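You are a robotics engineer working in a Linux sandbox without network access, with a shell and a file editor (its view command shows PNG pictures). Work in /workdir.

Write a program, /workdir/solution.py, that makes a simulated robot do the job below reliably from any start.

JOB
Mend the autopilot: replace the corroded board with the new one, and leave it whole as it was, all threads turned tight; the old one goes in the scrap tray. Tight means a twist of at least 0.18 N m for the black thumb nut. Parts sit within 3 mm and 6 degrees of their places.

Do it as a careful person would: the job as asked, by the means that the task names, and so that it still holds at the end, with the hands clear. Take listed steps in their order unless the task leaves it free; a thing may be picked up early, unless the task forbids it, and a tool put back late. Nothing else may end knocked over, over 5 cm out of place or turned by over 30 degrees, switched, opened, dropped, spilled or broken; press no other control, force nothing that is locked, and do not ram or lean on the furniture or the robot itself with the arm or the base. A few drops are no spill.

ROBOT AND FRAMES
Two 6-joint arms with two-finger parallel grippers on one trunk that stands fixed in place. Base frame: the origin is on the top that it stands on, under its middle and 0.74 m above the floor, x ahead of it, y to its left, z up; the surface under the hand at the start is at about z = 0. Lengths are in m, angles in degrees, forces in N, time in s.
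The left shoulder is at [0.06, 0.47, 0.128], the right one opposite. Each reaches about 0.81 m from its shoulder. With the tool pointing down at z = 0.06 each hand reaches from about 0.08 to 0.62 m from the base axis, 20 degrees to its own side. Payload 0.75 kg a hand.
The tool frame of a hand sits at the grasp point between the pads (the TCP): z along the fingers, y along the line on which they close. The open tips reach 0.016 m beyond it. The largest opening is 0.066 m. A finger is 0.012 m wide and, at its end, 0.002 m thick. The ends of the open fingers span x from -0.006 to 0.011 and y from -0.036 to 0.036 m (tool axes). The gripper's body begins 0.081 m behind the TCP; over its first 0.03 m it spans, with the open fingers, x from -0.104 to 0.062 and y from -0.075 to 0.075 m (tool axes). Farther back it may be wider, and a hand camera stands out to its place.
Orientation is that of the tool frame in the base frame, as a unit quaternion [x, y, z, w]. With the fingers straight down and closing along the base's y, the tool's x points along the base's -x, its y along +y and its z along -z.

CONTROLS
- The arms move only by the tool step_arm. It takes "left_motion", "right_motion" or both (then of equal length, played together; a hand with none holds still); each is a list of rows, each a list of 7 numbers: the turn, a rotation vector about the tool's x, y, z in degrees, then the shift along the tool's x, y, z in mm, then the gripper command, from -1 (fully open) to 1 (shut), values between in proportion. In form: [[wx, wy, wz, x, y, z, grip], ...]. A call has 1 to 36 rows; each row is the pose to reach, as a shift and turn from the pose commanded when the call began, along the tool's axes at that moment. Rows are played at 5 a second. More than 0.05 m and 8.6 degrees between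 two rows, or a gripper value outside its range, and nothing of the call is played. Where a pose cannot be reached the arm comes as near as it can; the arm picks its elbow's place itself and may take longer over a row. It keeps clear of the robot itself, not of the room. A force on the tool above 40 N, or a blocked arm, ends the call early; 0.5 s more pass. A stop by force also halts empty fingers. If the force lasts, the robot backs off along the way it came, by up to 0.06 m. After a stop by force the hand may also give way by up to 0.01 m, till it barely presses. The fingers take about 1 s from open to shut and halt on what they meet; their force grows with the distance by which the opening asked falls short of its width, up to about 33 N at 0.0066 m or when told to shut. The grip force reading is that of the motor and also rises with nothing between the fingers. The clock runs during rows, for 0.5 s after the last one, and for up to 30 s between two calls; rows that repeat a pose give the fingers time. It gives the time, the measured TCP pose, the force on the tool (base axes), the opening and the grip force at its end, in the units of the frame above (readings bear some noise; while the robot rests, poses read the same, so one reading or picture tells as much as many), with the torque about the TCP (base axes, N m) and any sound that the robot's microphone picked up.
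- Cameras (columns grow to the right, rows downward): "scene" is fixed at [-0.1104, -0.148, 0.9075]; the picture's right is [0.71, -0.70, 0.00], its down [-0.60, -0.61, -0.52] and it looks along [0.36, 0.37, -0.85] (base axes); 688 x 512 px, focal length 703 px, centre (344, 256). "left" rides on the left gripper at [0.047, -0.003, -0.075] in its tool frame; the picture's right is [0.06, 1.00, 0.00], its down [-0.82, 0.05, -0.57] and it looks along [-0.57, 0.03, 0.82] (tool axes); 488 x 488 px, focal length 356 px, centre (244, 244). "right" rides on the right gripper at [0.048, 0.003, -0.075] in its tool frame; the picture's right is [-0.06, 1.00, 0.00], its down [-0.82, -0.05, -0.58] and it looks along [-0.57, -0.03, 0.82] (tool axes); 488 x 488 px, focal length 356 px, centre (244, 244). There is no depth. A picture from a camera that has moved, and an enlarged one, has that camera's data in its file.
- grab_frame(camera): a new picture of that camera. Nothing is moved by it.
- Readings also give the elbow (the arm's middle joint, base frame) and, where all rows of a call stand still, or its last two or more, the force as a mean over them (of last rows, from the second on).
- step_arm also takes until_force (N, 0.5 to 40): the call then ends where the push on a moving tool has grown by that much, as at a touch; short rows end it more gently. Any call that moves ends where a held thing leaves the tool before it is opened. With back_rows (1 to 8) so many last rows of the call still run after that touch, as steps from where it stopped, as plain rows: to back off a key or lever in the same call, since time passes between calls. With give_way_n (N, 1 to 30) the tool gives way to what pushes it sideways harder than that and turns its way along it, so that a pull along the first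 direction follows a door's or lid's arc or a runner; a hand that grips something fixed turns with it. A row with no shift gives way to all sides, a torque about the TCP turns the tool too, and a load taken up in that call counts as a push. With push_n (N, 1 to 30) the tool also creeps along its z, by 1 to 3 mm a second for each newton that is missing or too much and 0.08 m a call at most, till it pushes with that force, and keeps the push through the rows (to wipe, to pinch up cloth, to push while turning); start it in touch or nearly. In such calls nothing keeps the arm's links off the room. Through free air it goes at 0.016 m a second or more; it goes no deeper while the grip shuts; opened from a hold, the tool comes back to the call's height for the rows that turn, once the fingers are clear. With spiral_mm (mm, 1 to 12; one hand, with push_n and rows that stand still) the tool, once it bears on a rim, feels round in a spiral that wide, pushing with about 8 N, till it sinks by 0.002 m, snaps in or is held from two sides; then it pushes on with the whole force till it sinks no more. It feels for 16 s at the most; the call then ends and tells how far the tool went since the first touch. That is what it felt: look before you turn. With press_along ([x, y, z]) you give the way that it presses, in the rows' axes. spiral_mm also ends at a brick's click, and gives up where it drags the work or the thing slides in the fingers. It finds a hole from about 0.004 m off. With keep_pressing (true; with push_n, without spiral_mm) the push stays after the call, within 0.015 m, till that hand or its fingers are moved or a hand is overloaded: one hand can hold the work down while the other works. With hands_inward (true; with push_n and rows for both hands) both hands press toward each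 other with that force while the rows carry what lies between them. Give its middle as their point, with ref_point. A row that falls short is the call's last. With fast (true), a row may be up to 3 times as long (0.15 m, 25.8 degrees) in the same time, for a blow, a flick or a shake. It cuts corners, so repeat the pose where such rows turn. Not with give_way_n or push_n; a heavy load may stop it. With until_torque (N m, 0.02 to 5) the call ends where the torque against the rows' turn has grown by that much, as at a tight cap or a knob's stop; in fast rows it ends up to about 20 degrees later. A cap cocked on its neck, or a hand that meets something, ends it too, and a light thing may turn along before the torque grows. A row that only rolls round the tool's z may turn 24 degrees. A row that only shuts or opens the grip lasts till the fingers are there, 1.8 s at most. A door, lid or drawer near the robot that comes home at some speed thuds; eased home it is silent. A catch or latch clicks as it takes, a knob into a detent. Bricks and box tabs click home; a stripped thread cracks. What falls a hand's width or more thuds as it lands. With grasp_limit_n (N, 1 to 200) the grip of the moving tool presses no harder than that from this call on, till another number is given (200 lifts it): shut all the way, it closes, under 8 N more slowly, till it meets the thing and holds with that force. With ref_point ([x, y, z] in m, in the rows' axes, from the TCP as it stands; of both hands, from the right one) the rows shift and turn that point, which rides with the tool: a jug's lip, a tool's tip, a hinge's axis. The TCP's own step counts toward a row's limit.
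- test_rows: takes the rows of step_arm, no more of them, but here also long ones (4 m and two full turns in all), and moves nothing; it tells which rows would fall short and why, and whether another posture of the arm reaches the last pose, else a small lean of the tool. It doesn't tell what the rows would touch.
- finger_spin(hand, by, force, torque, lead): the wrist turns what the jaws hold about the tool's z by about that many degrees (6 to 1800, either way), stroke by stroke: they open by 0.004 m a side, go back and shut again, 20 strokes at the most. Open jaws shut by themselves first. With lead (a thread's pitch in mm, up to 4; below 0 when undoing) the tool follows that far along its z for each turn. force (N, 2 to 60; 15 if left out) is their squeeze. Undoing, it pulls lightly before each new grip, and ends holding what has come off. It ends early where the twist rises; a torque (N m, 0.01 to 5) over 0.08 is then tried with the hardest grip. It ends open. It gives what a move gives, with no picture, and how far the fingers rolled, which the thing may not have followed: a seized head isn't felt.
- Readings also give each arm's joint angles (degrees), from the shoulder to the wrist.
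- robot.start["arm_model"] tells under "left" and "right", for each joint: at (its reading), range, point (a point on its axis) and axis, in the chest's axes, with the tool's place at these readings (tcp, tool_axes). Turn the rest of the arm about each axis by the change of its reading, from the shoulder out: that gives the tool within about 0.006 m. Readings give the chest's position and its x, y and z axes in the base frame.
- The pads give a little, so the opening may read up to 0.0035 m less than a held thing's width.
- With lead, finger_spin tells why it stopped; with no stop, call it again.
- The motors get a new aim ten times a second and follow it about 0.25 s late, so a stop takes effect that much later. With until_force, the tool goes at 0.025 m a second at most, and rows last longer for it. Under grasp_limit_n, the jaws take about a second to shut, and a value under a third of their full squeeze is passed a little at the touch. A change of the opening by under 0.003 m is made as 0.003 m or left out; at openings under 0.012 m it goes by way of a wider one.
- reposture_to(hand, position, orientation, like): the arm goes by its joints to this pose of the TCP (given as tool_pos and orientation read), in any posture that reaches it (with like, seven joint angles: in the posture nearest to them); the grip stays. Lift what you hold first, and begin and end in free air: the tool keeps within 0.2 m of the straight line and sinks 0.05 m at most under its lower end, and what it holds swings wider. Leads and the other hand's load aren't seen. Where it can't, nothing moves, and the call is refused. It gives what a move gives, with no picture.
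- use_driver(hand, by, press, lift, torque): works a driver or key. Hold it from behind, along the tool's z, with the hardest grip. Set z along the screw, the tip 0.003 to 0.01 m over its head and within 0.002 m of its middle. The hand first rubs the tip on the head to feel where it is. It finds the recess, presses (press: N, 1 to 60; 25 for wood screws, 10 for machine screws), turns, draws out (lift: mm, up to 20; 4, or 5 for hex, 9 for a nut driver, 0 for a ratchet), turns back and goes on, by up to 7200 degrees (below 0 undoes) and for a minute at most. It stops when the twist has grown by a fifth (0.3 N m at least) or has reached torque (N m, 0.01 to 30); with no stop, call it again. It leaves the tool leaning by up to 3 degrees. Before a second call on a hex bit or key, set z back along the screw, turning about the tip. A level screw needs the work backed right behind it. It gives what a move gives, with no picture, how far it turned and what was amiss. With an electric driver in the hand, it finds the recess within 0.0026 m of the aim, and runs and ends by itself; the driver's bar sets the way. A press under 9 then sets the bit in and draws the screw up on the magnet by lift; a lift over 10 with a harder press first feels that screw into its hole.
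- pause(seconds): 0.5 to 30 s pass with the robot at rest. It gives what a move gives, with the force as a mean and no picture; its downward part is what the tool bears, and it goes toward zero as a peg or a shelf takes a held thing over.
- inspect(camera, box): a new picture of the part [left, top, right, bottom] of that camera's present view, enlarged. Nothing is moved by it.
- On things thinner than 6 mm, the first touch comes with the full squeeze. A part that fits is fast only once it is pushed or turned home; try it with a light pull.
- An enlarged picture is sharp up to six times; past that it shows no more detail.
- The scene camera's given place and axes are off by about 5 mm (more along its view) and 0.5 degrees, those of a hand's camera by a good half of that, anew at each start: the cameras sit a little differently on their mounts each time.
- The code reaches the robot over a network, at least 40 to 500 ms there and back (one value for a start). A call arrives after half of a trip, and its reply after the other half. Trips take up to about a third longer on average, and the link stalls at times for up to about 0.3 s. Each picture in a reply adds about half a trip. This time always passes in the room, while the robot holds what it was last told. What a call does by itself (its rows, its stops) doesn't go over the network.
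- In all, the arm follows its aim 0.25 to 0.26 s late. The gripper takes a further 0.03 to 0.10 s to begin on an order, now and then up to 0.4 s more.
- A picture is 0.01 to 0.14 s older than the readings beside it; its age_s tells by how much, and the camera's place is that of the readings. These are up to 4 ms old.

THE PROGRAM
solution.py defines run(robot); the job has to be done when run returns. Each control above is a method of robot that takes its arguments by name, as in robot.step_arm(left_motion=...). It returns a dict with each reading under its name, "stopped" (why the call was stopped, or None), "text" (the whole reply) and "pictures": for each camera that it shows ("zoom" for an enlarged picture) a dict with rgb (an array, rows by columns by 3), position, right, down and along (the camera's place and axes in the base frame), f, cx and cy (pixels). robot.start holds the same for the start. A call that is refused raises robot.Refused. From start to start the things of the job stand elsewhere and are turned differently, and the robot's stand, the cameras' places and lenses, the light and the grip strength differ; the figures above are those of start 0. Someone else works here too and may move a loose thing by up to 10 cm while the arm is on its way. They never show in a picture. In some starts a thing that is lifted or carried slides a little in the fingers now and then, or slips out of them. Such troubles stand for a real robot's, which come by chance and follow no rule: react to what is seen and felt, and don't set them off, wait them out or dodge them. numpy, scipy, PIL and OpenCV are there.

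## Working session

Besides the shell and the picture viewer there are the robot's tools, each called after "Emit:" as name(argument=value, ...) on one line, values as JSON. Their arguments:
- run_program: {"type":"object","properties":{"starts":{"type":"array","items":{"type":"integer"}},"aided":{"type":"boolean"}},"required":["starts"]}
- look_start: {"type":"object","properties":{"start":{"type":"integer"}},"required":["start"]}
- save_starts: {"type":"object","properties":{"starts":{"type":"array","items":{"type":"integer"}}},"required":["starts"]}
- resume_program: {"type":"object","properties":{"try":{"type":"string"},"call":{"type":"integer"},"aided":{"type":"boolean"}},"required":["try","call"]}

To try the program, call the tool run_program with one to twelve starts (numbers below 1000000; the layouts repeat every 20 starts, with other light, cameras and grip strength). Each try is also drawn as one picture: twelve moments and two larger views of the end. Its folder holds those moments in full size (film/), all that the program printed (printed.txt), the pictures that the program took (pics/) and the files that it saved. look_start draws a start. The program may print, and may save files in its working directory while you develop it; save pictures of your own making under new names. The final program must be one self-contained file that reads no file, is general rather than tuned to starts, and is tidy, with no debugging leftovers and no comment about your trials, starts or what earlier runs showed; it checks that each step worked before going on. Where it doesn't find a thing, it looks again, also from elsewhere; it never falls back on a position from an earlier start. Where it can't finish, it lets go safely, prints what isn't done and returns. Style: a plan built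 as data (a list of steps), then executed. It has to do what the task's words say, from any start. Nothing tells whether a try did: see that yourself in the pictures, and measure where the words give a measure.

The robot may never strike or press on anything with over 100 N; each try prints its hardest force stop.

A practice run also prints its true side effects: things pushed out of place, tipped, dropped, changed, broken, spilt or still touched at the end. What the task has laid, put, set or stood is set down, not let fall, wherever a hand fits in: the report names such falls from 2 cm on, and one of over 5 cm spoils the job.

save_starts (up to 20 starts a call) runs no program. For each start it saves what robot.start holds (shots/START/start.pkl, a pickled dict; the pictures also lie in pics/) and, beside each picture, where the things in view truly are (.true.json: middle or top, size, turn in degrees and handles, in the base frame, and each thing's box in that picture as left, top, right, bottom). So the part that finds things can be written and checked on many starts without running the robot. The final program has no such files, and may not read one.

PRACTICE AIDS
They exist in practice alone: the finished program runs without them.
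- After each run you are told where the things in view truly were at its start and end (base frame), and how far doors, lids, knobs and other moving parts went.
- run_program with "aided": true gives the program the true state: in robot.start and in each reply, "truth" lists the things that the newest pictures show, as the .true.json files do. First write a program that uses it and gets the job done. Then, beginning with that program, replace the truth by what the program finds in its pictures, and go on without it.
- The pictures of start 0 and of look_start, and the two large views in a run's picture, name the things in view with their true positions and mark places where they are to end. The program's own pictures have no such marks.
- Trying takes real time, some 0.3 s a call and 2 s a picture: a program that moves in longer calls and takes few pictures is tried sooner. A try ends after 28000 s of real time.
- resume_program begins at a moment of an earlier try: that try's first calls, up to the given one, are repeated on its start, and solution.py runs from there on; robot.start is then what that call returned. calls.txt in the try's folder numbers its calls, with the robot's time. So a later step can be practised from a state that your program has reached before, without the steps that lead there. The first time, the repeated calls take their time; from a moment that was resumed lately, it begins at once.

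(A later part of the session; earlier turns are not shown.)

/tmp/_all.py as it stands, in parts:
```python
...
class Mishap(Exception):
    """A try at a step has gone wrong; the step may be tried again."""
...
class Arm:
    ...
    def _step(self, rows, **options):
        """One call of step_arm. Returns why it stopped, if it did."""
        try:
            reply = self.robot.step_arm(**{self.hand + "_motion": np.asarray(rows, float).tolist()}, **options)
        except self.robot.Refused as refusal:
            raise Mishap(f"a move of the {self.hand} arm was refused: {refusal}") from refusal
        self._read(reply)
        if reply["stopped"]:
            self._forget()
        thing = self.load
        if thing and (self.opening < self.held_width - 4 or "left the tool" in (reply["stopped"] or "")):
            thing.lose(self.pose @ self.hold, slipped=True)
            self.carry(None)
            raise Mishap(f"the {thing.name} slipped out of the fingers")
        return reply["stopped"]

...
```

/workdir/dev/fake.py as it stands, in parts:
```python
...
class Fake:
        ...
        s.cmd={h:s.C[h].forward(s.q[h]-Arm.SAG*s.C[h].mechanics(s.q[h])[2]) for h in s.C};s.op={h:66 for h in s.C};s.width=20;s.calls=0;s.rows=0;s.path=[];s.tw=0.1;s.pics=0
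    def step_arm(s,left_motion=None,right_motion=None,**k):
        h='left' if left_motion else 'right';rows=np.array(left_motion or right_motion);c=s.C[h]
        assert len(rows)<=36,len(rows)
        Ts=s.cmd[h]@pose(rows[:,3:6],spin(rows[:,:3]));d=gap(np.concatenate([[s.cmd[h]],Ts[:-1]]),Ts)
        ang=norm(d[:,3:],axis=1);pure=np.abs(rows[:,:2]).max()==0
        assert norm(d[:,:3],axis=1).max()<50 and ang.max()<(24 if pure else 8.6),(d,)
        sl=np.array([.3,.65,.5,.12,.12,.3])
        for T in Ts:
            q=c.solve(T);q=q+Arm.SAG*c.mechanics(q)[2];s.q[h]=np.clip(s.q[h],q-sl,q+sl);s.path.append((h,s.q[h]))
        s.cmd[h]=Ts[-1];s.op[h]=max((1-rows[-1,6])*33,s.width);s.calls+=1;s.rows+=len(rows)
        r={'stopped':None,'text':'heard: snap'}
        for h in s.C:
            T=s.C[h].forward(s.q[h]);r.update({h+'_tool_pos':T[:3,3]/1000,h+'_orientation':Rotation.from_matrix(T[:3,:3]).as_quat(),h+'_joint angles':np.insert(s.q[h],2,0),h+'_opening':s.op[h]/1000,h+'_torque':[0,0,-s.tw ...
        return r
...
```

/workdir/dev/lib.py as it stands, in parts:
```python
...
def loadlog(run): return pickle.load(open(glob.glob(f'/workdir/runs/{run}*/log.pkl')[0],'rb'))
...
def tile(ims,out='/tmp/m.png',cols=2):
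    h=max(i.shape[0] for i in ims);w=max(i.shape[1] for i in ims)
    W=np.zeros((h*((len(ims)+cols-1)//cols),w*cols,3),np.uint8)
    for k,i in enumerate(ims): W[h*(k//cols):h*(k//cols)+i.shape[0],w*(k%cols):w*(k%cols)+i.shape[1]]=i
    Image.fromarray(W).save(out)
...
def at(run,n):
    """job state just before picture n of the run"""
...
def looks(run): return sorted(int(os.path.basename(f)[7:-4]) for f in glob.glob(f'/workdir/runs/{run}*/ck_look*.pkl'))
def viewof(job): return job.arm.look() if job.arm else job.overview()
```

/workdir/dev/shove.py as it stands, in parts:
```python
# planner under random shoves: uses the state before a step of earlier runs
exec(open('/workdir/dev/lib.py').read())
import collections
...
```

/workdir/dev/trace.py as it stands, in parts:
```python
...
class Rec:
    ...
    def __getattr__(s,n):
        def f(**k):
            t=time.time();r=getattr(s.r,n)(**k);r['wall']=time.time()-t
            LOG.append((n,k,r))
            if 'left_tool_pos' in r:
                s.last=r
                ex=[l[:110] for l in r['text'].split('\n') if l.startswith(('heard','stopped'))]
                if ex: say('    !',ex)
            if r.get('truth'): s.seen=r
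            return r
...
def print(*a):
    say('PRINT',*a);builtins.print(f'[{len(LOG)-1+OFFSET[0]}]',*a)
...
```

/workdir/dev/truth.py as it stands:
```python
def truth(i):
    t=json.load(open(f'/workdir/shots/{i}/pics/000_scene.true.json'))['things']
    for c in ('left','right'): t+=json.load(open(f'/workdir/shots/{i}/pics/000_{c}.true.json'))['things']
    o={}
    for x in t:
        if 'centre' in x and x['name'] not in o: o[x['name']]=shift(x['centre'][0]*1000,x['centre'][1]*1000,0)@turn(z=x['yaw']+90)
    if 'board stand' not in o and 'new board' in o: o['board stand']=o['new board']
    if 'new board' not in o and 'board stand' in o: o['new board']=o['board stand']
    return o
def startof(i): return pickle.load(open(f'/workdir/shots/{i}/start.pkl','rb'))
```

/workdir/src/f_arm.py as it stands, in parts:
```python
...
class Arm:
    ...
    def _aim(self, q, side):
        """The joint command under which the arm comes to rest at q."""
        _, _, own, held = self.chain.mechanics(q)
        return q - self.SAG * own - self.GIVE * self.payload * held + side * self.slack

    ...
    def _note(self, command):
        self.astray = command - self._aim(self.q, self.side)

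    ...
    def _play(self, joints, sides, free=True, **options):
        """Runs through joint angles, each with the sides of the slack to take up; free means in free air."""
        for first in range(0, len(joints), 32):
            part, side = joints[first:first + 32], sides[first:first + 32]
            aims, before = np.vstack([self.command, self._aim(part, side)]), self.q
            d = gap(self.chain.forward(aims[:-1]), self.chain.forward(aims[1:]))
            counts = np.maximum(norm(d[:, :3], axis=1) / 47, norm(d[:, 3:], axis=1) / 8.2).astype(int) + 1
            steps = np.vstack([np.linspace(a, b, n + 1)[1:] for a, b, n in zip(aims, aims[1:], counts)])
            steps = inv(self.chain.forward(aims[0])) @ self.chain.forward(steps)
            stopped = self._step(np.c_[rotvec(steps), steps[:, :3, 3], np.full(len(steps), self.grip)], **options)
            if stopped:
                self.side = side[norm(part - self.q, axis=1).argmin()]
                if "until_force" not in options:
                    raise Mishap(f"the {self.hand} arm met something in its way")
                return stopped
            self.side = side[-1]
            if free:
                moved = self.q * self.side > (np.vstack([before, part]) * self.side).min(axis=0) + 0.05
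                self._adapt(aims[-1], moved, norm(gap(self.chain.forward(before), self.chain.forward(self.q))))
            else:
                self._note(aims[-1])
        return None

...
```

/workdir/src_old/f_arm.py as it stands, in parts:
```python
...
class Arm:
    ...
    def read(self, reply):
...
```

```bash
cd /workdir && sed -n '/STEP 6/,/STEP 9/p' runs/034_start146/trace.txt | cut -c1-200; ls runs/034_start146/pics | tr '\n' ' ' | cut -c1-600
```

```text
[120] STEP 6 lift off the bar t 291.2 wall 330
[121]   choose bar right lean 10 yaw 90
[124]   bearings right True 0.81,0.77/606 [-0.3  0.1  0.5  0.1  0.1  0.1] at [300.5  -7.6 196.4]
[127]   bearings right True 0.79,0.77/649 [-0.1  0.1 -0.1 -0.  -0.1 -0. ] at [299.    6.5 132.9]
[129]   lift bar miss [-0.1 -0.4 -0.7 -0.1 -0.1  0.3] op 15.0
[130]     ! ['stopped in row 7 (right hand): the held thing left the tool; the commanded pose is now the measured one']
[130] PRINT   the bar slipped out of the fingers
[136]   bearings left True 0.73,0.67/441 [-0.4  0.3  0.1 -0.   0.  -0.1] at [266.2  74.2 287.3]
[136]   fallen back bar True 0.84,0.77/140 autopilot [-0.8  0.  87. ] [ 0.5 -0.4  0.3] 
[136]   choose bar right lean 10 yaw 90
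[140]   bearings right True 0.80,0.74/605 [-0.3 -0.1  0.  -0.  -0.   0. ] at [296.3  -8.6 196.2]
[143]   bearings right True 0.77,0.74/644 [-0.2  0.1 -0.1 -0.  -0.1  0. ] at [298.4   6.  133.2]
[145]   lift bar miss [ 0.4 -0.6 -1.8 -0.1 -0.3 -0.2] op 15.0
[148]   hold bar 0.80,0.78/284 [ 0.3 -0.   1.4  0.   0.2  0. ] 
[148]   bearings right True 0.91,0.85/192 [ 0.3 -0.6  0.3  0.2  0.1 -0.1] at [ 101.3 -119.2   65.7]
[149]     ! ['stopped in row 14 (right hand): the force on the tool changed by as much as was asked; the commanded pose now ']
[149]   lower from [ 0.4 -0.2 46.3  0.1  0.1 -0.2] to [ 0.3  0.9 -0.2  0.3  0.1 -0. ] push 0.4
[154]   find bar right True 0.83,0.81/196 agr 1.00 [ 100.1 -118.4    0. ] -45 moved [ 0.1  1.6 -0. ] 
[154] STEP 7 pick out the corroded board t 372.4 wall 404
[155]   choose old board right lean 15 yaw 0
[157]   bearings right True 0.81,0.76/544 [ 0.1 -0.   0.5  0.1 -0.4 -0. ] at [280.2   3.1 176.2]
[157] STEP 8 put the corroded board in the tray t 379.1 wall 411
[158]   choose old board left lean 15 yaw 0
[161]   bearings left True 0.85,0.84/602 [ 0.2  0.8 -0.3 -0.2 -0.3 -0.1] at [276.2   3.9 174.7]
[164]   bearings left True 0.78,0.76/542 [ 0.7  0.6  0.2  0.1 -0.1  0.1] at [301.8   4.7 115.7]
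[167]   lift old board miss [-0.9 -0.1 -0.7  0.3 -0.2 -0. ] op 10.9
[168]     ! ['heard: pop']
[171]   hold old board 0.76,0.67/134 [-0.2 -0.3  0.1  0.2 -0.1 -0.2] 
[171]   find tray left True 0.77,0.69/104 agr 1.00 [206.8 228.8   0. ] 10 moved [ 2.5  0.2 -0.7] 
[172]     ! ['stopped in row 14 (left hand): the force on the tool changed by as much as was asked; the commanded pose now l']
[172]   lower from [-0.6 -1.2 46.1 -0.2  0.3  1. ] to [ 0.8 -1.3  1.1 -0.3 -0.3  0.1] push -0.1
[177]   find tray left True 0.64,0.56/165 0.65,0.56/172 0.21,0.18/54 0.27,0.26/80 agr 0.86 [203.7 230.5   0. ] 11 moved [-3.1  1.7  0.9] 
[177] STEP 9 see which way round the new board stands t 426.3 wall 462
000_left.json 000_left.png 000_right.json 000_right.png 000_scene.json 000_scene.png 005_scene.json 005_scene.png 006_left.json 006_left.png 007_right.json 007_right.png 008_scene.json 008_scene.png 011_left.json 011_left.png 015_left.json 015_left.png 063_left.json 063_left.png 070_left.json 070_left.png 071_scene.json 071_scene.png 075_right.json 075_right.png 078_right.json 078_right.png 121_right.json 121_right.png 128_right.json 128_right.png 129_scene.json 129_scene.png 133_left.json 133_left.png 136_left.json 136_left.png 143_left.json 143_left.png 151_left.json 151_left.png 152_scene.j
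```

View /workdir/runs/034_start146/film.png

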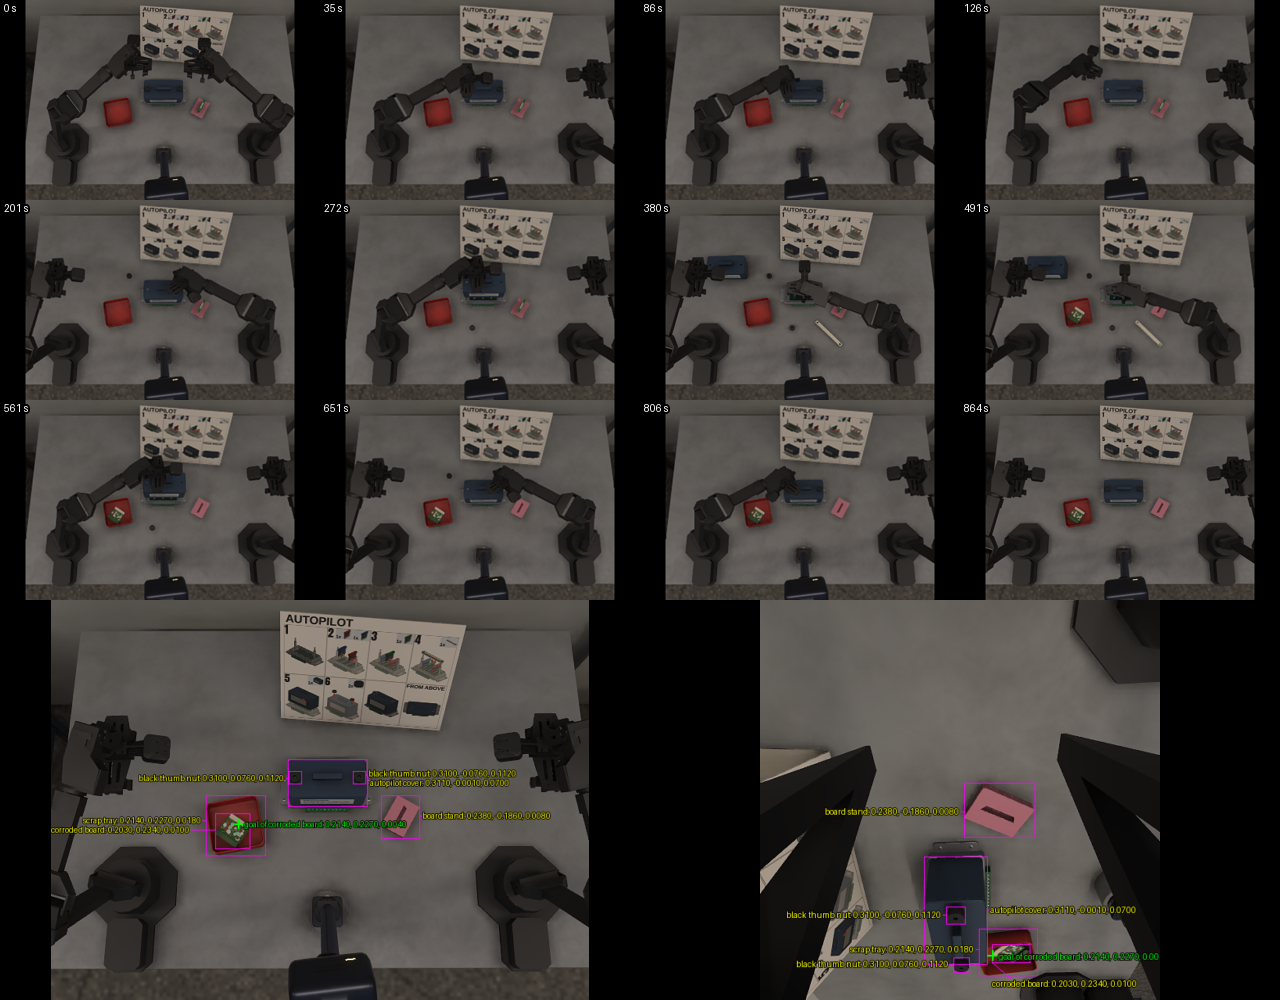

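Emit:
run_program(starts=[154,155,156,157,158,159,160,161,162,163,164,165])

```text
start 154: the program ran to its end; ended at 845 s after 368 calls; force stops 0; side effects: none; picture: runs/035_start154/film.png
truly, at the start (base frame, m): autopilot cover middle [0.31, 0.15, 0.07], turned -90.0 degrees; new board middle [0.361, -0.025, 0.038], turned -95.0 degrees; black thumb nut middle [0.31, 0.226, 0.112], turned -90.0 degrees; black thumb nut middle [0.31, 0.074, 0.112], turned -90.0 degrees; scrap tray top [0.313, 0.49, 0.004], turned -64.0 degrees; scrap tray middle [0.313, 0.49, 0.018], turned -64.0 degrees; leaflet middle [0.587, 0.193, 0.133], turned -85.0 degrees
truly, at the end (base frame, m): autopilot cover middle [0.31, 0.149, 0.07], turned -90.0 degrees; black thumb nut middle [0.31, 0.226, 0.112], turned 53.0 degrees; black thumb nut middle [0.31, 0.074, 0.112], turned -45.0 degrees; corroded board middle [0.313, 0.491, 0.037], turned -18.0 degrees; scrap tray top [0.313, 0.49, 0.004], turned -64.0 degrees; scrap tray middle [0.313, 0.49, 0.018], turned -64.0 degrees; leaflet middle [0.587, 0.193, 0.133], turned -85.0 degrees

start 155: the program ran to its end; ended at 876 s after 343 calls; force stops 0; side effects: none; picture: runs/035_start155/film.png
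truly, at the start (base frame, m): autopilot cover middle [0.36, 0.05, 0.07], turned -90.0 degrees; new board middle [0.366, -0.162, 0.038], turned -99.0 degrees; black thumb nut middle [0.36, 0.126, 0.112], turned -90.0 degrees; black thumb nut middle [0.36, -0.026, 0.112], turned -90.0 degrees; scrap tray top [0.234, 0.302, 0.004], turned -113.0 degrees; scrap tray middle [0.234, 0.302, 0.018], turned -113.0 degrees; board stand middle [0.366, -0.162, 0.008], turned -99.0 degrees; leaflet middle [0.614, 0.133, 0.133], turned -81.0 degrees
truly, at the end (base frame, m): autopilot cover middle [0.36, 0.05, 0.07], turned -89.0 degrees; black thumb nut middle [0.36, 0.126, 0.112], turned -47.0 degrees; black thumb nut middle [0.36, -0.026, 0.112], turned -19.0 degrees; corroded board middle [0.233, 0.303, 0.037], turned 158.0 degrees; scrap tray top [0.234, 0.302, 0.004], turned -113.0 degrees; scrap tray middle [0.234, 0.302, 0.018], turned -113.0 degrees; board stand middle [0.366, -0.162, 0.008], turned -99.0 degrees

start 156: the program ran to its end; ended at 800 s after 345 calls; force stops 0; side effects: none; picture: runs/035_start156/film.png
truly, at the start (base frame, m): autopilot cover middle [0.21, 0.0, 0.07], turned -90.0 degrees; new board middle [0.28, -0.262, 0.038], turned -61.0 degrees; black thumb nut middle [0.21, 0.076, 0.112], turned -90.0 degrees; black thumb nut middle [0.21, -0.076, 0.112], turned -90.0 degrees; scrap tray top [0.182, 0.235, 0.004], turned -129.0 degrees; leaflet middle [0.437, 0.121, 0.133], turned -104.0 degrees; board stand middle [0.28, -0.262, 0.008], turned -61.0 degrees; scrap tray middle [0.182, 0.235, 0.018], turned -129.0 degrees
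truly, at the end (base frame, m): autopilot cover middle [0.209, 0.001, 0.07], turned -90.0 degrees; black thumb nut middle [0.21, 0.076, 0.112], turned -27.0 degrees; black thumb nut middle [0.21, -0.076, 0.112], turned 18.0 degrees; corroded board middle [0.181, 0.235, 0.037], turned 142.0 degrees; scrap tray top [0.182, 0.235, 0.004], turned -129.0 degrees; board stand middle [0.28, -0.262, 0.008], turned -61.0 degrees; scrap tray middle [0.182, 0.235, 0.018], turned -129.0 degrees; leaflet middle [0.437, 0.121, 0.133], turned -104.0 degrees
[111]   the cover slipped out of the fingers

start 157: the program ran to its end; ended at 921 s after 351 calls; force stops 0; side effects: none; picture: runs/035_start157/film.png
truly, at the start (base frame, m): autopilot cover middle [0.21, 0.0, 0.07], turned -90.0 degrees; new board middle [0.267, -0.186, 0.038], turned -52.0 degrees; black thumb nut middle [0.21, 0.076, 0.112], turned -90.0 degrees; black thumb nut middle [0.21, -0.076, 0.112], turned -90.0 degrees; scrap tray top [0.12, 0.226, 0.004], turned -51.0 degrees; leaflet middle [0.48, -0.019, 0.133], turned -85.0 degrees; board stand middle [0.267, -0.186, 0.008], turned -52.0 degrees; scrap tray middle [0.12, 0.226, 0.018], turned -51.0 degrees
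truly, at the end (base frame, m): autopilot cover middle [0.211, 0.0, 0.07], turned -90.0 degrees; black thumb nut middle [0.21, 0.076, 0.112], turned 35.0 degrees; black thumb nut middle [0.21, -0.076, 0.112], turned 134.0 degrees; corroded board middle [0.121, 0.228, 0.037], turned -96.0 degrees; scrap tray top [0.12, 0.226, 0.004], turned -51.0 degrees; board stand middle [0.266, -0.187, 0.008], turned -52.0 degrees; scrap tray middle [0.12, 0.226, 0.018], turned -51.0 degrees

start 158: the program ran to its end; ended at 811 s after 351 calls; force stops 0; side effects: none; picture: runs/035_start158/film.png
truly, at the start (base frame, m): autopilot cover middle [0.36, 0.05, 0.07], turned -90.0 degrees; new board middle [0.301, -0.197, 0.038], turned -113.0 degrees; black thumb nut middle [0.36, 0.126, 0.112], turned -90.0 degrees; black thumb nut middle [0.36, -0.026, 0.112], turned -90.0 degrees; scrap tray top [0.223, 0.274, 0.004], turned -54.0 degrees; scrap tray middle [0.223, 0.274, 0.018], turned -54.0 degrees; board stand middle [0.301, -0.197, 0.008], turned -113.0 degrees; leaflet middle [0.613, 0.097, 0.133], turned -95.0 degrees
truly, at the end (base frame, m): autopilot cover middle [0.36, 0.049, 0.07], turned -90.0 degrees; black thumb nut middle [0.36, 0.126, 0.112], turned 51.0 degrees; black thumb nut middle [0.36, -0.026, 0.112], turned -76.0 degrees; corroded board middle [0.224, 0.274, 0.037], turned 142.0 degrees; scrap tray top [0.224, 0.274, 0.004], turned -54.0 degrees; scrap tray middle [0.224, 0.274, 0.018], turned -54.0 degrees; board stand middle [0.302, -0.198, 0.008], turned -113.0 degrees

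start 159: the program ran to its end; ended at 932 s after 357 calls; force stops 0; side effects: none; picture: runs/035_start159/film.png
truly, at the start (base frame, m): autopilot cover middle [0.36, -0.05, 0.07], turned -90.0 degrees; new board middle [0.21, -0.249, 0.038], turned -75.0 degrees; black thumb nut middle [0.36, 0.026, 0.112], turned -90.0 degrees; black thumb nut middle [0.36, -0.126, 0.112], turned -90.0 degrees; scrap tray top [0.349, 0.328, 0.004], turned -91.0 degrees; board stand middle [0.21, -0.249, 0.008], turned -75.0 degrees; scrap tray middle [0.349, 0.328, 0.018], turned -91.0 degrees; leaflet middle [0.584, 0.006, 0.133], turned -77.0 degrees
truly, at the end (base frame, m): autopilot cover middle [0.36, -0.049, 0.07], turned -90.0 degrees; black thumb nut middle [0.36, 0.026, 0.112], turned -57.0 degrees; black thumb nut middle [0.36, -0.126, 0.112], turned -26.0 degrees; corroded board middle [0.351, 0.326, 0.037], turned -77.0 degrees; scrap tray top [0.35, 0.328, 0.004], turned -92.0 degrees; scrap tray middle [0.35, 0.328, 0.018], turned -92.0 degrees; board stand middle [0.21, -0.249, 0.008], turned -75.0 degrees
[214]   the cover isn't where it was

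start 160: the program ran to its end; ended at 893 s after 348 calls; force stops 0; side effects: none; picture: runs/035_start160/film.png
truly, at the start (base frame, m): autopilot cover middle [0.36, 0.05, 0.07], turned -90.0 degrees; new board middle [0.283, -0.166, 0.038], turned -73.0 degrees; black thumb nut middle [0.36, 0.126, 0.112], turned -90.0 degrees; black thumb nut middle [0.36, -0.026, 0.112], turned -90.0 degrees; scrap tray top [0.276, 0.384, 0.004], turned -70.0 degrees; board stand middle [0.283, -0.166, 0.008], turned -73.0 degrees; scrap tray middle [0.276, 0.384, 0.018], turned -70.0 degrees; leaflet middle [0.602, 0.049, 0.133], turned -109.0 degrees
truly, at the end (base frame, m): autopilot cover middle [0.361, 0.05, 0.07], turned -90.0 degrees; black thumb nut middle [0.36, 0.126, 0.112], turned 57.0 degrees; black thumb nut middle [0.36, -0.026, 0.112], turned 171.0 degrees; corroded board middle [0.276, 0.384, 0.037], turned -39.0 degrees; scrap tray top [0.276, 0.384, 0.004], turned -70.0 degrees; scrap tray middle [0.276, 0.384, 0.018], turned -70.0 degrees; board stand middle [0.283, -0.166, 0.008], turned -73.0 degrees

start 161: the program ran to its end; ended at 850 s after 367 calls; force stops 0; side effects: none; picture: runs/035_start161/film.png
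truly, at the start (base frame, m): autopilot cover middle [0.31, 0.0, 0.07], turned -90.0 degrees; new board middle [0.241, -0.271, 0.038], turned -101.0 degrees; black thumb nut middle [0.31, 0.076, 0.112], turned -90.0 degrees; black thumb nut middle [0.31, -0.076, 0.112], turned -90.0 degrees; scrap tray top [0.133, 0.239, 0.004], turned -66.0 degrees; leaflet middle [0.52, -0.122, 0.133], turned -77.0 degrees; board stand middle [0.241, -0.271, 0.008], turned -101.0 degrees; scrap tray middle [0.133, 0.239, 0.018], turned -66.0 degrees
truly, at the end (base frame, m): autopilot cover middle [0.31, -0.001, 0.07], turned -90.0 degrees; black thumb nut middle [0.31, 0.076, 0.112], turned -66.0 degrees; black thumb nut middle [0.31, -0.076, 0.112], turned -139.0 degrees; corroded board middle [0.133, 0.239, 0.037], turned 129.0 degrees; scrap tray top [0.133, 0.239, 0.004], turned -66.0 degrees; board stand middle [0.241, -0.271, 0.008], turned -101.0 degrees; scrap tray middle [0.133, 0.239, 0.018], turned -66.0 degrees; leaflet middle [0.52, -0.122, 0.133], turned -77.0 degrees

start 162: the program ran to its end; ended at 890 s after 339 calls; force stops 0; side effects: none; picture: runs/035_start162/film.png
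truly, at the start (base frame, m): autopilot cover middle [0.36, 0.0, 0.07], turned -90.0 degrees; new board middle [0.339, -0.262, 0.038], turned -82.0 degrees; black thumb nut middle [0.36, 0.076, 0.112], turned -90.0 degrees; black thumb nut middle [0.36, -0.076, 0.112], turned -90.0 degrees; scrap tray top [0.38, 0.314, 0.004], turned -67.0 degrees; scrap tray middle [0.38, 0.314, 0.018], turned -67.0 degrees; board stand middle [0.339, -0.262, 0.008], turned -82.0 degrees; leaflet middle [0.666, 0.104, 0.133], turned -97.0 degrees
truly, at the end (base frame, m): autopilot cover middle [0.361, -0.001, 0.07], turned -90.0 degrees; black thumb nut middle [0.36, 0.076, 0.112], turned 56.0 degrees; black thumb nut middle [0.36, -0.076, 0.112], turned -82.0 degrees; corroded board middle [0.382, 0.315, 0.037], turned -67.0 degrees; scrap tray top [0.381, 0.313, 0.004], turned -67.0 degrees; scrap tray middle [0.381, 0.313, 0.018], turned -67.0 degrees; board stand middle [0.339, -0.262, 0.008], turned -82.0 degrees

start 163: the program ran to its end; ended at 822 s after 338 calls; force stops 0; side effects: none; picture: runs/035_start163/film.png
truly, at the start (base frame, m): autopilot cover middle [0.31, 0.0, 0.07], turned -90.0 degrees; new board middle [0.175, -0.212, 0.038], turned -115.0 degrees; black thumb nut middle [0.31, 0.076, 0.112], turned -90.0 degrees; black thumb nut middle [0.31, -0.076, 0.112], turned -90.0 degrees; scrap tray top [0.153, 0.261, 0.004], turned -97.0 degrees; board stand middle [0.175, -0.212, 0.008], turned -115.0 degrees; scrap tray middle [0.153, 0.261, 0.018], turned -97.0 degrees; leaflet middle [0.572, -0.05, 0.133], turned -89.0 degrees
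truly, at the end (base frame, m): autopilot cover middle [0.309, -0.001, 0.07], turned -90.0 degrees; black thumb nut middle [0.31, 0.076, 0.112], turned 46.0 degrees; black thumb nut middle [0.31, -0.076, 0.112], turned -55.0 degrees; corroded board middle [0.154, 0.262, 0.037], turned 128.0 degrees; scrap tray top [0.153, 0.261, 0.004], turned -97.0 degrees; scrap tray middle [0.153, 0.261, 0.018], turned -97.0 degrees; board stand middle [0.175, -0.212, 0.008], turned -115.0 degrees

start 164: the program ran to its end; ended at 770 s after 352 calls; force stops 0; side effects: none; picture: runs/035_start164/film.png
truly, at the start (base frame, m): autopilot cover middle [0.36, 0.05, 0.07], turned -90.0 degrees; new board middle [0.288, -0.207, 0.038], turned -73.0 degrees; black thumb nut middle [0.36, 0.126, 0.112], turned -90.0 degrees; black thumb nut middle [0.36, -0.026, 0.112], turned -90.0 degrees; scrap tray top [0.247, 0.332, 0.004], turned -119.0 degrees; scrap tray middle [0.247, 0.332, 0.018], turned -119.0 degrees; board stand middle [0.288, -0.207, 0.008], turned -73.0 degrees; leaflet middle [0.587, 0.12, 0.133], turned -103.0 degrees
truly, at the end (base frame, m): autopilot cover middle [0.36, 0.051, 0.07], turned -90.0 degrees; black thumb nut middle [0.36, 0.126, 0.112], turned -30.0 degrees; black thumb nut middle [0.36, -0.026, 0.112], turned -22.0 degrees; corroded board middle [0.248, 0.331, 0.037], turned -59.0 degrees; scrap tray top [0.248, 0.332, 0.004], turned -119.0 degrees; scrap tray middle [0.248, 0.332, 0.018], turned -119.0 degrees; board stand middle [0.288, -0.207, 0.008], turned -73.0 degrees

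start 165: the program ran to its end; ended at 898 s after 363 calls; force stops 0; side effects: none; picture: runs/035_start165/film.png
truly, at the start (base frame, m): autopilot cover middle [0.36, 0.15, 0.07], turned -90.0 degrees; new board middle [0.271, -0.071, 0.038], turned -75.0 degrees; black thumb nut middle [0.36, 0.226, 0.112], turned -90.0 degrees; black thumb nut middle [0.36, 0.074, 0.112], turned -90.0 degrees; scrap tray top [0.253, 0.368, 0.004], turned -116.0 degrees; scrap tray middle [0.253, 0.368, 0.018], turned -116.0 degrees; leaflet middle [0.672, 0.186, 0.133], turned -82.0 degrees
truly, at the end (base frame, m): autopilot cover middle [0.359, 0.149, 0.07], turned -90.0 degrees; black thumb nut middle [0.36, 0.226, 0.112], turned -33.0 degrees; black thumb nut middle [0.36, 0.074, 0.112], turned -131.0 degrees; corroded board middle [0.278, 0.381, 0.009], turned 141.0 degrees; scrap tray top [0.253, 0.368, 0.004], turned -116.0 degrees; scrap tray middle [0.253, 0.368, 0.018], turned -116.0 degrees; board stand middle [0.271, -0.072, 0.008], turned -75.0 degrees
[181]   the new board can't be brought to its place in this grip
```

```bash
cd /workdir && sed -n '/STEP 7/,/STEP 11/p' runs/035_start165/trace.txt | cut -c1-200; grep -h -A4 "slipped" runs/035_start156/trace.txt | cut -c1-160; grep -h -B1 "slipped" runs/035_start156/trace.txt | cut -c1-160
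```

```text
[136] STEP 7 pick out the corroded board t 342.9 wall 363
[137]   choose old board left lean 15 yaw 0
[139]   bearings left True 0.78,0.72/540 [-0.3  0.3 -0.3 -0.1 -0.2  0.1] at [344.4 148.5 173.8]
[139] STEP 8 put the corroded board in the tray t 350.4 wall 370
[140]   choose old board left lean 15 yaw 0
[141]   bearings left True 0.79,0.73/543 [-0.1 -0.   0.  -0.  -0.1  0. ] at [344.3 148.5 173.8]
[144]   bearings left True 0.73,0.68/463 [ 0.7  0.1 -0.1 -0.1 -0.1  0.1] at [366.5 148.9 113. ]
[148]   lift old board miss [-0.8 -0.5 -1.3  0.1  0.4 -0. ] op 10.8
[149]     ! ['heard: pop']
[151]   hold old board 0.72,0.64/137 0.74,0.66/140 [-0.3 -0.2  0.8  0.1 -0.1 -0.1] 
[151]   find tray left True 0.93,0.80/117 agr 0.90 [260.3 361.4   0. ] -25 moved [3.1 1.3 0.2] 
[152]     ! ['stopped in row 12 (left hand): the force on the tool changed by as much as was asked; the commanded pose now l']
[152]   lower from [-0.8 -1.8 45.7 -0.2 -0.3  0.1] to [-0.2 -1.6  1.6 -0.5 -0.1 -0.1] push 0.8
[157]   find tray left True 0.56,0.48/147 0.49,0.31/149 0.26,0.23/65 0.26,0.20/79 agr 1.00 [258.2 361.1   0. ] -25 moved [-2.1 -0.2 -0.2] 
[157] STEP 9 see which way round the new board stands t 387.8 wall 411
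[158]   choose new board left lean 45 yaw 16
[161]   find stand left True 0.80,0.76/129 agr 0.57 [278.6 -76.6   0. ] 16 moved [ 0.6 -3.   0. ] 
[161] STEP 10 plug in the new board t 400.3 wall 423
[162]   find bar scene False 0.45,0.42/27 0.39,0.38/32 0.37,0.36/29 0.38,0.19/27
[162]   choose new board NONE
[162]   choose new board right lean 15 yaw 16
[166]   find stand right True 0.84,0.81/190 agr 1.00 [271.7 -75.5   0. ] 15 moved [-6.9  1.1 -0.3] 
[169]   find stand right True 0.80,0.79/246 agr 1.00 [272.3 -76.2   0. ] 15 moved [ 0.6 -0.7 -0.3] 
[171]   lift new board miss [-0.8  0.  -1.5 -0.2  0.1  0.2] op 10.8
[174]   hold new board 0.75,0.72/141 [-0.1 -0.3  0.6  0.2 -0.1  0.1] 
[174]   bearings right True 0.89,0.48/131 [ 5.2  1.   1.5  0.1 -0.1  0.3] at [226.7  31.  114.1]
[176]   lower from [ 0.4 -0.  43.8 -0.1 -0.1  0.1] to [ 0.5  1.   0.3  0.2 -0.5 -0.3] push 9.4
[181]   find new board right True 0.81,0.75/96 agr 0.91 [221.1  30.3   0. ] 0 moved [ 1.1  0.3 -0.5] 
[181] PRINT   the new board can't be brought to its place in this grip
[183]   choose new board left lean 15 yaw 0
[186]   find new board left True 0.81,0.70/96 agr 0.79 [222.9  29.3   0. ] 0 moved [ 1.7 -1.   0.1] 
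[189]   find new board left True 0.78,0.63/118 agr 0.50 [222.8  28.9   0. ] -1 moved [-0.1 -0.3 -0.2] 
[191]   lift new board miss [ 0.2  1.1 -1.4  0.2  0.2  0.2] op 10.8
[194]   hold new board 0.71,0.67/136 0.73,0.71/144 [ 0.8 -0.9 -0.3  0.9 -0.1 -0.2] 
[194]   bearings left True 0.77,0.71/395 [ 0.1  0.  -0.2 -0.   0.1  0. ] at [367.2 147.5 167.3]
[196]   hold new board 0.72,0.69/141 [ 0.1  0.1 -0.4 -0.2  0.  -0.1] 
[196]   bearings left True 0.75,0.71/361 [-0.3  0.2 -0.2  0.1 -0.  -0.1] at [367.6 145.5 110.1]
[198]   lower from [-0.2 -0.4 13.3  0.2 -0.1  0.3] to [ 0.4 -0.9  0.4 -0.2 -0.4 -0.3] push 11.8
[199]   press 14 [1.3, -0.3, 14.0] [-0.1  0.3  0.  -0.1 -0.1 -0. ]
[200]     ! ['heard: snap']
[200]   press 20 [2.2, -2.5, 20.4] [-0.3  0.7 -0.9  0.  -0.  -0.1]
[205]   bearings left True 0.75,0.71/510 [ 0.1 -0.2  0.4 -0.1  0.  -0. ] at [368.6 145.5 149. ]
[205]   seat new board 0.78,0.76/89 [-1.3  0.1  0.3  0.1  1.5 -0. ] 
[205] STEP 11 put the bar back t 506.5 wall 521
[111] PRINT   the cover slipped out of the fingers
[117]   bearings right False  [ 0.  0.  0. -0.  0. -0.] at [ 393.2 -375.   290.4]
[117]   fallen back cover False 
[117]   find cover right True 0.80,0.79/221 agr 1.00 [ 466.2 -357.1    0. ] -48 moved [ 4.4  1.1 -2.6] 
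[117] STEP 6 lift off the bar t 278.9 wall 290
[111]     ! ['stopped in row 29 (right hand): the held thing left the tool; the commanded pose is now the measured one']
[111] PRINT   the cover slipped out of the fingers
```

```bash
cd /workdir && cat > /tmp/a.py <<'E'
exec(open('/workdir/dev/lib.py').read())
for run,a in (('034_start146',172),('035_start165',152)):
    L=loadlog(run);print(run)
    for i in range(a,a+5):
        n,k,r=L[i]
        if n=='step_arm':
            rows=np.array(k['left_motion']);print(i,len(rows),rows[-1],np.array(r['left_tool_pos'])*1000,r['left_ft_force'],r['left_opening'],[l for l in r['text'].split('\n') if l.startswith(('stop','heard'))])
import re
for f in sorted(glob.glob('/workdir/runs/03[345]*/trace.txt')):
    t=open(f).read();t=t[t.index('STEP 8'):t.index('STEP 9')]
    print(f[17:26],'stop' if 'stopped' in t else '    ',re.findall(r'lower from.*to (.*)',t),re.findall(r'lean (\S+)',t))
E
python3 /tmp/a.py
```

```text
034_start146
172 14 [ 0.25  0.14  1.19 13.79 -0.51 49.28  1.  ] [217.  222.6  71.6] [-1.1, 1.2, -0.1] 0.0109 ["stopped in row 14 (left hand): the force on the tool changed by as much as was asked; the commanded pose now lies on the row's line, as far along as the tool got"]
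173 5 [-0.77 -0.18  0.39 -3.18  1.43 -4.03  1.  ] [216.7 222.3  72.5] [1.1, -1.2, -3.0] 0.0109 []
174 1 [ 0.    0.    0.    0.    0.    0.   -0.09] [217.  222.2  72.9] [1.6, -3.0, -1.5] 0.036 []
175 8 [ -1.44   0.06  -0.61 -14.33   3.81 -64.92  -0.09] [218.1 222.4 136.4] [0.7, 0.0, -4.0] 0.036 []
176 1 [ 0.  0.  0.  0.  0.  0. -1.] [218.7 222.6 138.5] [1.6, 1.2, -2.0] 0.066 []
035_start165
152 13 [ 0.5  -0.17  0.39 11.8   1.15 48.59  1.  ] [253.1 367.9  70.1] [-0.8, -0.6, 0.8] 0.0108 ["stopped in row 12 (left hand): the force on the tool changed by as much as was asked; the commanded pose now lies on the row's line, as far along as the tool got"]
153 5 [-0.79 -0.01  0.34 -2.09  2.43 -3.84  1.  ] [251.  369.8  71. ] [0.1, 1.0, -3.3] 0.0108 []
154 1 [ 0.    0.    0.    0.    0.    0.   -0.09] [251.4 369.6  71.8] [-0.6, 1.0, -2.5] 0.036 []
155 8 [ -0.6    0.79  -0.85 -11.56  -1.38 -64.94  -0.09] [253.3 371.8 136.2] [-0.2, 0.4, -3.8] 0.036 []
156 1 [ 0.  0.  0.  0.  0.  0. -1.] [253.5 371.7 136.5] [-0.1, 0.2, -3.2] 0.066 []
_start130      ['[ 1.1 -2.7 -0.5 -0.1 -0.3  0.3] push 15.1'] ['23']
_start131      ['[ 2.3 -3.3  2.  -1.  -0.2  0.4] push 14.8'] ['30']
_start132 stop ['[ 1.7 -2.6  0.8 -0.8 -0.6 -0.2] push 1.6'] ['15']
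_start133      ['[ 0.4 -2.8  0.6 -0.3 -0.4 -0.2] push 14.9'] ['23']
_start134      ['[ 1.2  0.5 -1.7 -0.  -0.4  0.2] push 15.0'] ['15']
_start135 stop ['[-0.6 -1.  -0.7 -0.   0.1 -0.1] push 1.2'] ['15']
_start136 stop ['[ 0.9 -0.5  0.6 -0.  -0.2  0.2] push -0.4'] ['15']
_start137 stop ['[-0.4 -0.7 -0.2 -0.6 -0.3 -0.3] push 1.1'] ['15']
_start138 stop ['[ 1.2 -2.5  2.  -0.  -0.1  0.8] push 0.0'] ['15']
_start139      ['[ 2.6 -0.2  0.   0.1 -1.1 -0.1] push 12.4'] ['38']
_start140 stop ['[ 0.9 -0.3 -0.  -0.5 -0.3  0.1] push 1.9'] ['15']
_start141      ['[-0.3 -2.5 -0.8 -0.4  0.  -0.1] push 15.7'] ['15']
_start142      ['[ 0.6 -1.3 -0.6 -0.3 -0.8 -0.1] push 14.9'] ['23']
_start143 stop ['[ 1.3 -1.9  0.2 -0.6  0.1  0.2] push 0.5'] ['15']
_start144 stop ['[-0.  -3.3 -0.4 -0.1 -0.5 -0.4] push 2.3'] ['15']
_start145 stop ['[ 0.9 -1.8 -0.4 -0.6 -0.2 -0.3] push 1.9'] ['15']
_start146 stop ['[ 0.8 -1.3  1.1 -0.3 -0.3  0.1] push -0.1'] ['15']
_start147      ['[ 0.5 -1.7  0.7  0.1 -0.5 -0.7] push 14.4'] ['45']
_start148 stop ['[ 0.2 -1.4  0.2 -0.5 -0.   0.3] push 2.4'] ['15']
_start149 stop ['[ 0.9 -0.5 -0.4 -0.1 -0.6  0.4] push -0.8'] ['15']
_start150 stop ['[ 1.7 -0.8  0.2 -0.5 -0.7 -0. ] push 3.2'] ['23']
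_start151 stop ['[ 2.7 -2.4  1.3 -1.1 -0.7  0.7] push 1.2'] ['30']
_start152      ['[ 0.9 -0.8 -0.5 -0.4 -0.7  0. ] push 13.7'] ['15']
_start153      ['[ 0.9 -2.2  0.2 -0.3 -0.5 -0.2] push 15.1'] ['23']
_start154      ['[ 0.5  0.6 -1.6  0.2 -0.3  0.4] push 11.6'] ['15']
_start155 stop ['[ 0.8 -0.8 -0.2 -0.5  0.1  0.2] push 0.3'] ['15']
_start156 stop ['[-0.7 -1.2 -0.  -0.4 -0.1  0.3] push 2.8'] ['15']
_start157      ['[ 0.2 -0.5 -0.4  0.1 -0.5 -0.1] push 15.4'] ['15']
_start158 stop ['[ 0.1 -2.   1.5 -0.4 -0.5  0.2] push 0.7'] ['15']
_start159      ['[-0.  -2.3  0.2  0.2 -1.  -0.5] push 13.0'] ['38']
_start160 stop ['[ 1.8  0.  -0.1 -0.5 -0.6  0.2] push 2.3'] ['15']
_start161 stop ['[ 0.5 -1.8  0.9 -0.3  0.1  0.2] push 0.0'] ['15']
_start162      ['[ 2.   0.2  0.1 -0.2 -0.7 -0.2] push 11.1'] ['23']
_start163 stop ['[ 0.8 -1.   1.3 -0.4 -0.1  0.3] push 1.2'] ['15']
_start164 stop ['[ 2.4 -0.8  0.4 -0.2 -0.3 -0.2] push 0.5'] ['15']
_start165 stop ['[-0.2 -1.6  1.6 -0.5 -0.1 -0.1] push 0.8'] ['15']
```

```bash
cd /workdir && cat > dev/presses.py <<'E'
import re,glob,sys,numpy as np
R={}
for f in sum((sorted(glob.glob(f'/workdir/runs/{a}*/trace.txt')) for a in sys.argv[1:]),[]):
    ls=open(f).read().split('\n')
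    for i,l in enumerate(ls):
        m=re.search(r'press (\d+) \[(.*?)\] \[(.*?)\]',l)
        if m and 'lower' in ls[i-1]+ls[i-2]*('heard' in ls[i-1]):
            j=i-1 if 'lower' in ls[i-1] else i-2
            R.setdefault((m[1],'stopped' in ls[j-1]),[]).append((float(m[2].split(',')[2]),float(m[3].split()[2]),np.hypot(*map(float,m[3].split()[:2])),float(ls[j].split()[-1])))
for k,v in sorted(R.items()):
    v=np.array(v);print(k,len(v),*[f'{n} {np.round(np.percentile(v[:,c],[0,50,100]),1)}' for c,n in enumerate(('force','rise','side','before'))])
E
python3 dev/presses.py 033 034 035
```

```text
('14', False) 36 force [ 9.8 12.5 15.3] rise [-0.4 -0.1  0.1] side [0.1 0.3 1.1] before [ 4.9 10.2 14.5]
('5', False) 72 force [-1.6  2.6  7.3] rise [-0.1  0.   0.1] side [0.  0.  0.1] before [-0.8 11.4 15.1]
```

```bash
cd /workdir && python3 - <<'E'
p='src/f_arm.py';s=open(p).read()
s=s.replace("""                    raise Mishap(f"the {self.hand} arm met something in its way")
                return stopped
""","""                    raise Mishap(f"the {self.hand} arm met something in its way")
                self._note(self._aim(self.q, 0))
                return stopped
""")
open(p,'w').write(s)
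E
cp -r src dev/src_035; grep -h "FORCED" runs/032*/trace.txt | cut -c1-200; cat dev/truth.py; for r in 201 204 205 203; do echo $r; grep -A8 "FORCED drop cover" runs/032_start$r/trace.txt | cut -c1-170; done
```

```text
[117] FORCED drop cover row 4 at [320.2  32.9 277.2] ('autopilot cover', [0.36, 0.05, 0.07], -89.0, 0)
[150] FORCED drop bar row 4 at [399.2  76.4 181.1] ('retaining bar', [0.36, 0.05, 0.093], -90.0, 0)
[114] FORCED drop cover row 8 at [268.6 154.6 271.2] ('autopilot cover', [0.024, 0.12, 0.051], -34.0, 152)
[190] FORCED drop cover row 7 at [265.3  41.9 261.9] ('autopilot cover', [0.102, -0.091, 0.051], 55.0, 152)
[210] FORCED drop bar row 5 at [317.5  57.8 158. ] ('retaining bar', [0.184, -0.024, 0.006], -63.0, 180)
[127] FORCED drop cover row 3 at [361.4  59.6 252.7] ('autopilot cover', [0.318, 0.0, 0.083], -90.0, 9)
[118] FORCED drop cover row 5 at [267.5 -67.4 291.2] ('autopilot cover', [0.017, -0.166, 0.047], -32.0, 90)
[117] FORCED drop cover row 7 at [347.7  57.5 281.1] ('autopilot cover', [0.362, 0.064, 0.096], -85.0, 32)
[116] FORCED drop cover row 7 at [400.7  98.7 244.3] ('autopilot cover', [0.355, 0.053, 0.104], -81.0, 39)
[116] FORCED drop cover row 8 at [217.   96.  282.2] ('autopilot cover', [0.108, 0.039, 0.054], -101.0, 0)
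[133] FORCED drop bar row 4 at [ 215.7 -152.3  198.8] ('retaining bar', [0.188, -0.238, 0.028], -89.0, 15)
[115] FORCED drop cover row 8 at [ 370.6 -138.9  271.4] ('autopilot cover', [0.432, -0.108, 0.047], -87.0, 90)
[134] FORCED drop bar row 3 at [252.4 111.6 208.9] ('retaining bar', [0.188, 0.076, 0.006], -97.0, 0)
[114] FORCED drop cover row 8 at [357.1 -85.3 320.3] ('autopilot cover', [0.013, -0.289, 0.094], -30.0, 90)
[140] FORCED drop bar row 2 at [319.7  -6.2 206.7] ('retaining bar', [0.319, 0.0, 0.092], -97.0, 0)
[116] FORCED drop cover row 8 at [291.6  57.  247.2] ('autopilot cover', [0.087, 0.171, 0.051], -56.0, 152)
[143] FORCED drop bar row 6 at [ 281.4 -108.5  154.8] ('retaining bar', [0.276, -0.089, 0.008], -93.0, 90)
[113] FORCED drop cover row 4 at [303.1 -85.1 287.8] ('autopilot cover', [0.248, -0.051, 0.081], -90.0, 13)
[147] FORCED drop bar row 4 at [229.3 -14.8 166.6] ('retaining bar', [0.26, -0.05, 0.093], -90.0, 0)
def truth(i):
    t=json.load(open(f'/workdir/shots/{i}/pics/000_scene.true.json'))['things']
    for c in ('left','right'): t+=json.load(open(f'/workdir/shots/{i}/pics/000_{c}.true.json'))['things']
    o={}
    for x in t:
        if 'centre' in x and x['name'] not in o: o[x['name']]=shift(x['centre'][0]*1000,x['centre'][1]*1000,0)@turn(z=x['yaw']+90)
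    if 'board stand' not in o and 'new board' in o: o['board stand']=o['new board']
    if 'new board' not in o and 'board stand' in o: o['new board']=o['board stand']
    return o
def startof(i): return pickle.load(open(f'/workdir/shots/{i}/start.pkl','rb'))
201
[114] FORCED drop cover row 8 at [268.6 154.6 271.2] ('autopilot cover', [0.024, 0.12, 0.051], -34.0, 152)
[115] PRINT   the cover slipped out of the fingers
[118]   bearings left True 0.76,0.70/391 [ 0.5  1.   1.3 -0.2 -0.   0.1] at [228.  216.  288.9]
[118]   fallen back cover False 0.43,0.41/135 0.39,0.35/126
[118]   find cover left False 0.15,0.14/40
[120]   bearings left True 0.76,0.74/353 [ 0.8  0.4  0.5 -0.2  0.1  0.2] at [202.4 143.3 288.9]
[120]   fallen back cover False 
[120]   find cover left False 0.13,0.12/49
[122]   bearings left True 0.76,0.71/391 [ 0.2  0.3 -0.1  0.1  0.1  0.2] at [306.6 211.8 290. ]
204
[118] FORCED drop cover row 5 at [267.5 -67.4 291.2] ('autopilot cover', [0.017, -0.166, 0.047], -32.0, 90)
[119] PRINT   the cover slipped out of the fingers
[122]   bearings right True 0.73,0.68/370 [ 0.1 -0.8  0.5 -0.   0.1  0.1] at [ 235.5 -131.6  286.7]
[122]   fallen back cover False 0.38,0.30/121 0.41,0.35/135
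[122]   find cover right False 0.13,0.10/35
[124]   bearings right True 0.70,0.69/296 [ 0.4 -0.4 -0.2 -0.1 -0.   0. ] at [ 310.6 -119.9  291.3]
[124]   fallen back cover False 
[124]   find cover right False 0.12,0.09/31
[126]   bearings right True 0.73,0.66/266 [ 0.9  0.2 -0.6  0.  -0.1 -0.2] at [197.5 -61.6 287.7]
205
[117] FORCED drop cover row 7 at [347.7  57.5 281.1] ('autopilot cover', [0.362, 0.064, 0.096], -85.0, 32)
[118] PRINT   the cover slipped out of the fingers
[121]   bearings left False 0.36,0.21/187 [ 0.  0.  0. -0.  0.  0.] at [269.3  70.1 275.9]
[121]   fallen back cover False 0.38,0.14/127 0.41,0.14/149
[121]   find cover left False 0.32,0.20/106 0.38,0.13/76 0.30,0.25/83 0.15,0.11/30
[123]   bearings left False 0.13,0.10/76 [0. 0. 0. 0. 0. 0.] at [361.4 142.1 288.6]
[123]   fallen back cover False 
[123]   find cover left False 0.24,0.22/51 0.25,0.19/52 0.23,0.18/47 0.24,0.22/50
[125]   bearings left False 0.31,0.21/203 [ 0.  0.  0.  0.  0. -0.] at [308.1 116.9 290.2]
203
[127] FORCED drop cover row 3 at [361.4  59.6 252.7] ('autopilot cover', [0.318, 0.0, 0.083], -90.0, 9)
[128] PRINT   the cover slipped out of the fingers
[131]   bearings left False 0.24,0.11/193 [0. 0. 0. 0. 0. 0.] at [264.1  78.6 291.9]
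[131]   fallen back cover False 0.50,0.44/218 0.48,0.46/216
[131]   find cover left True 0.44,0.32/108 0.56,0.38/197 0.56,0.40/197 0.46,0.09/136 agr 0.48 [330.5   4.    0. ] 0 moved [-16.4 -53.4  -0.6] err [ 13.1  -2.5 -29. ] yaw 
[131] STEP 6 lift off the bar t 307.7 wall 423
[132]   choose bar right lean 0 yaw 90
[135]   bearings right False 0.18,0.08/94 [ 0.  0.  0. -0. -0. -0.] at [310.8 -42.1 193.3]
[137]   bearings right True 0.45,0.41/87 [-0.  0.  0.  0. -0. -0.] at [ 267.2 -410.3  291. ]
```

```bash
cd /workdir && cat > /tmp/a.py <<'E'
exec(open('/workdir/dev/lib.py').read())
ims=[]
for run,n in ((201,114),(202,190),(204,118),(205,117),(206,116),(203,127),(208,115),(209,114),(210,116),(207,133),(210,143),(202,210)):
    r=f'032_start{run}';ns=[k for k in looks(r) if k>n]
    job=at(r,ns[0]);v=viewof(job);im=np.clip(v.tone*1.3,0,255).astype(np.uint8)[:488,:488].copy()
    cv2.putText(im,f'{run} {ns[0]} {job.cam}',(5,20),0,0.6,(255,255,0),1);ims.append(cv2.resize(im,(400,400),interpolation=cv2.INTER_AREA))
tile(ims,cols=4)
E
OMP_NUM_THREADS=1 python3 /tmp/a.py
```

```text
(no output)
```

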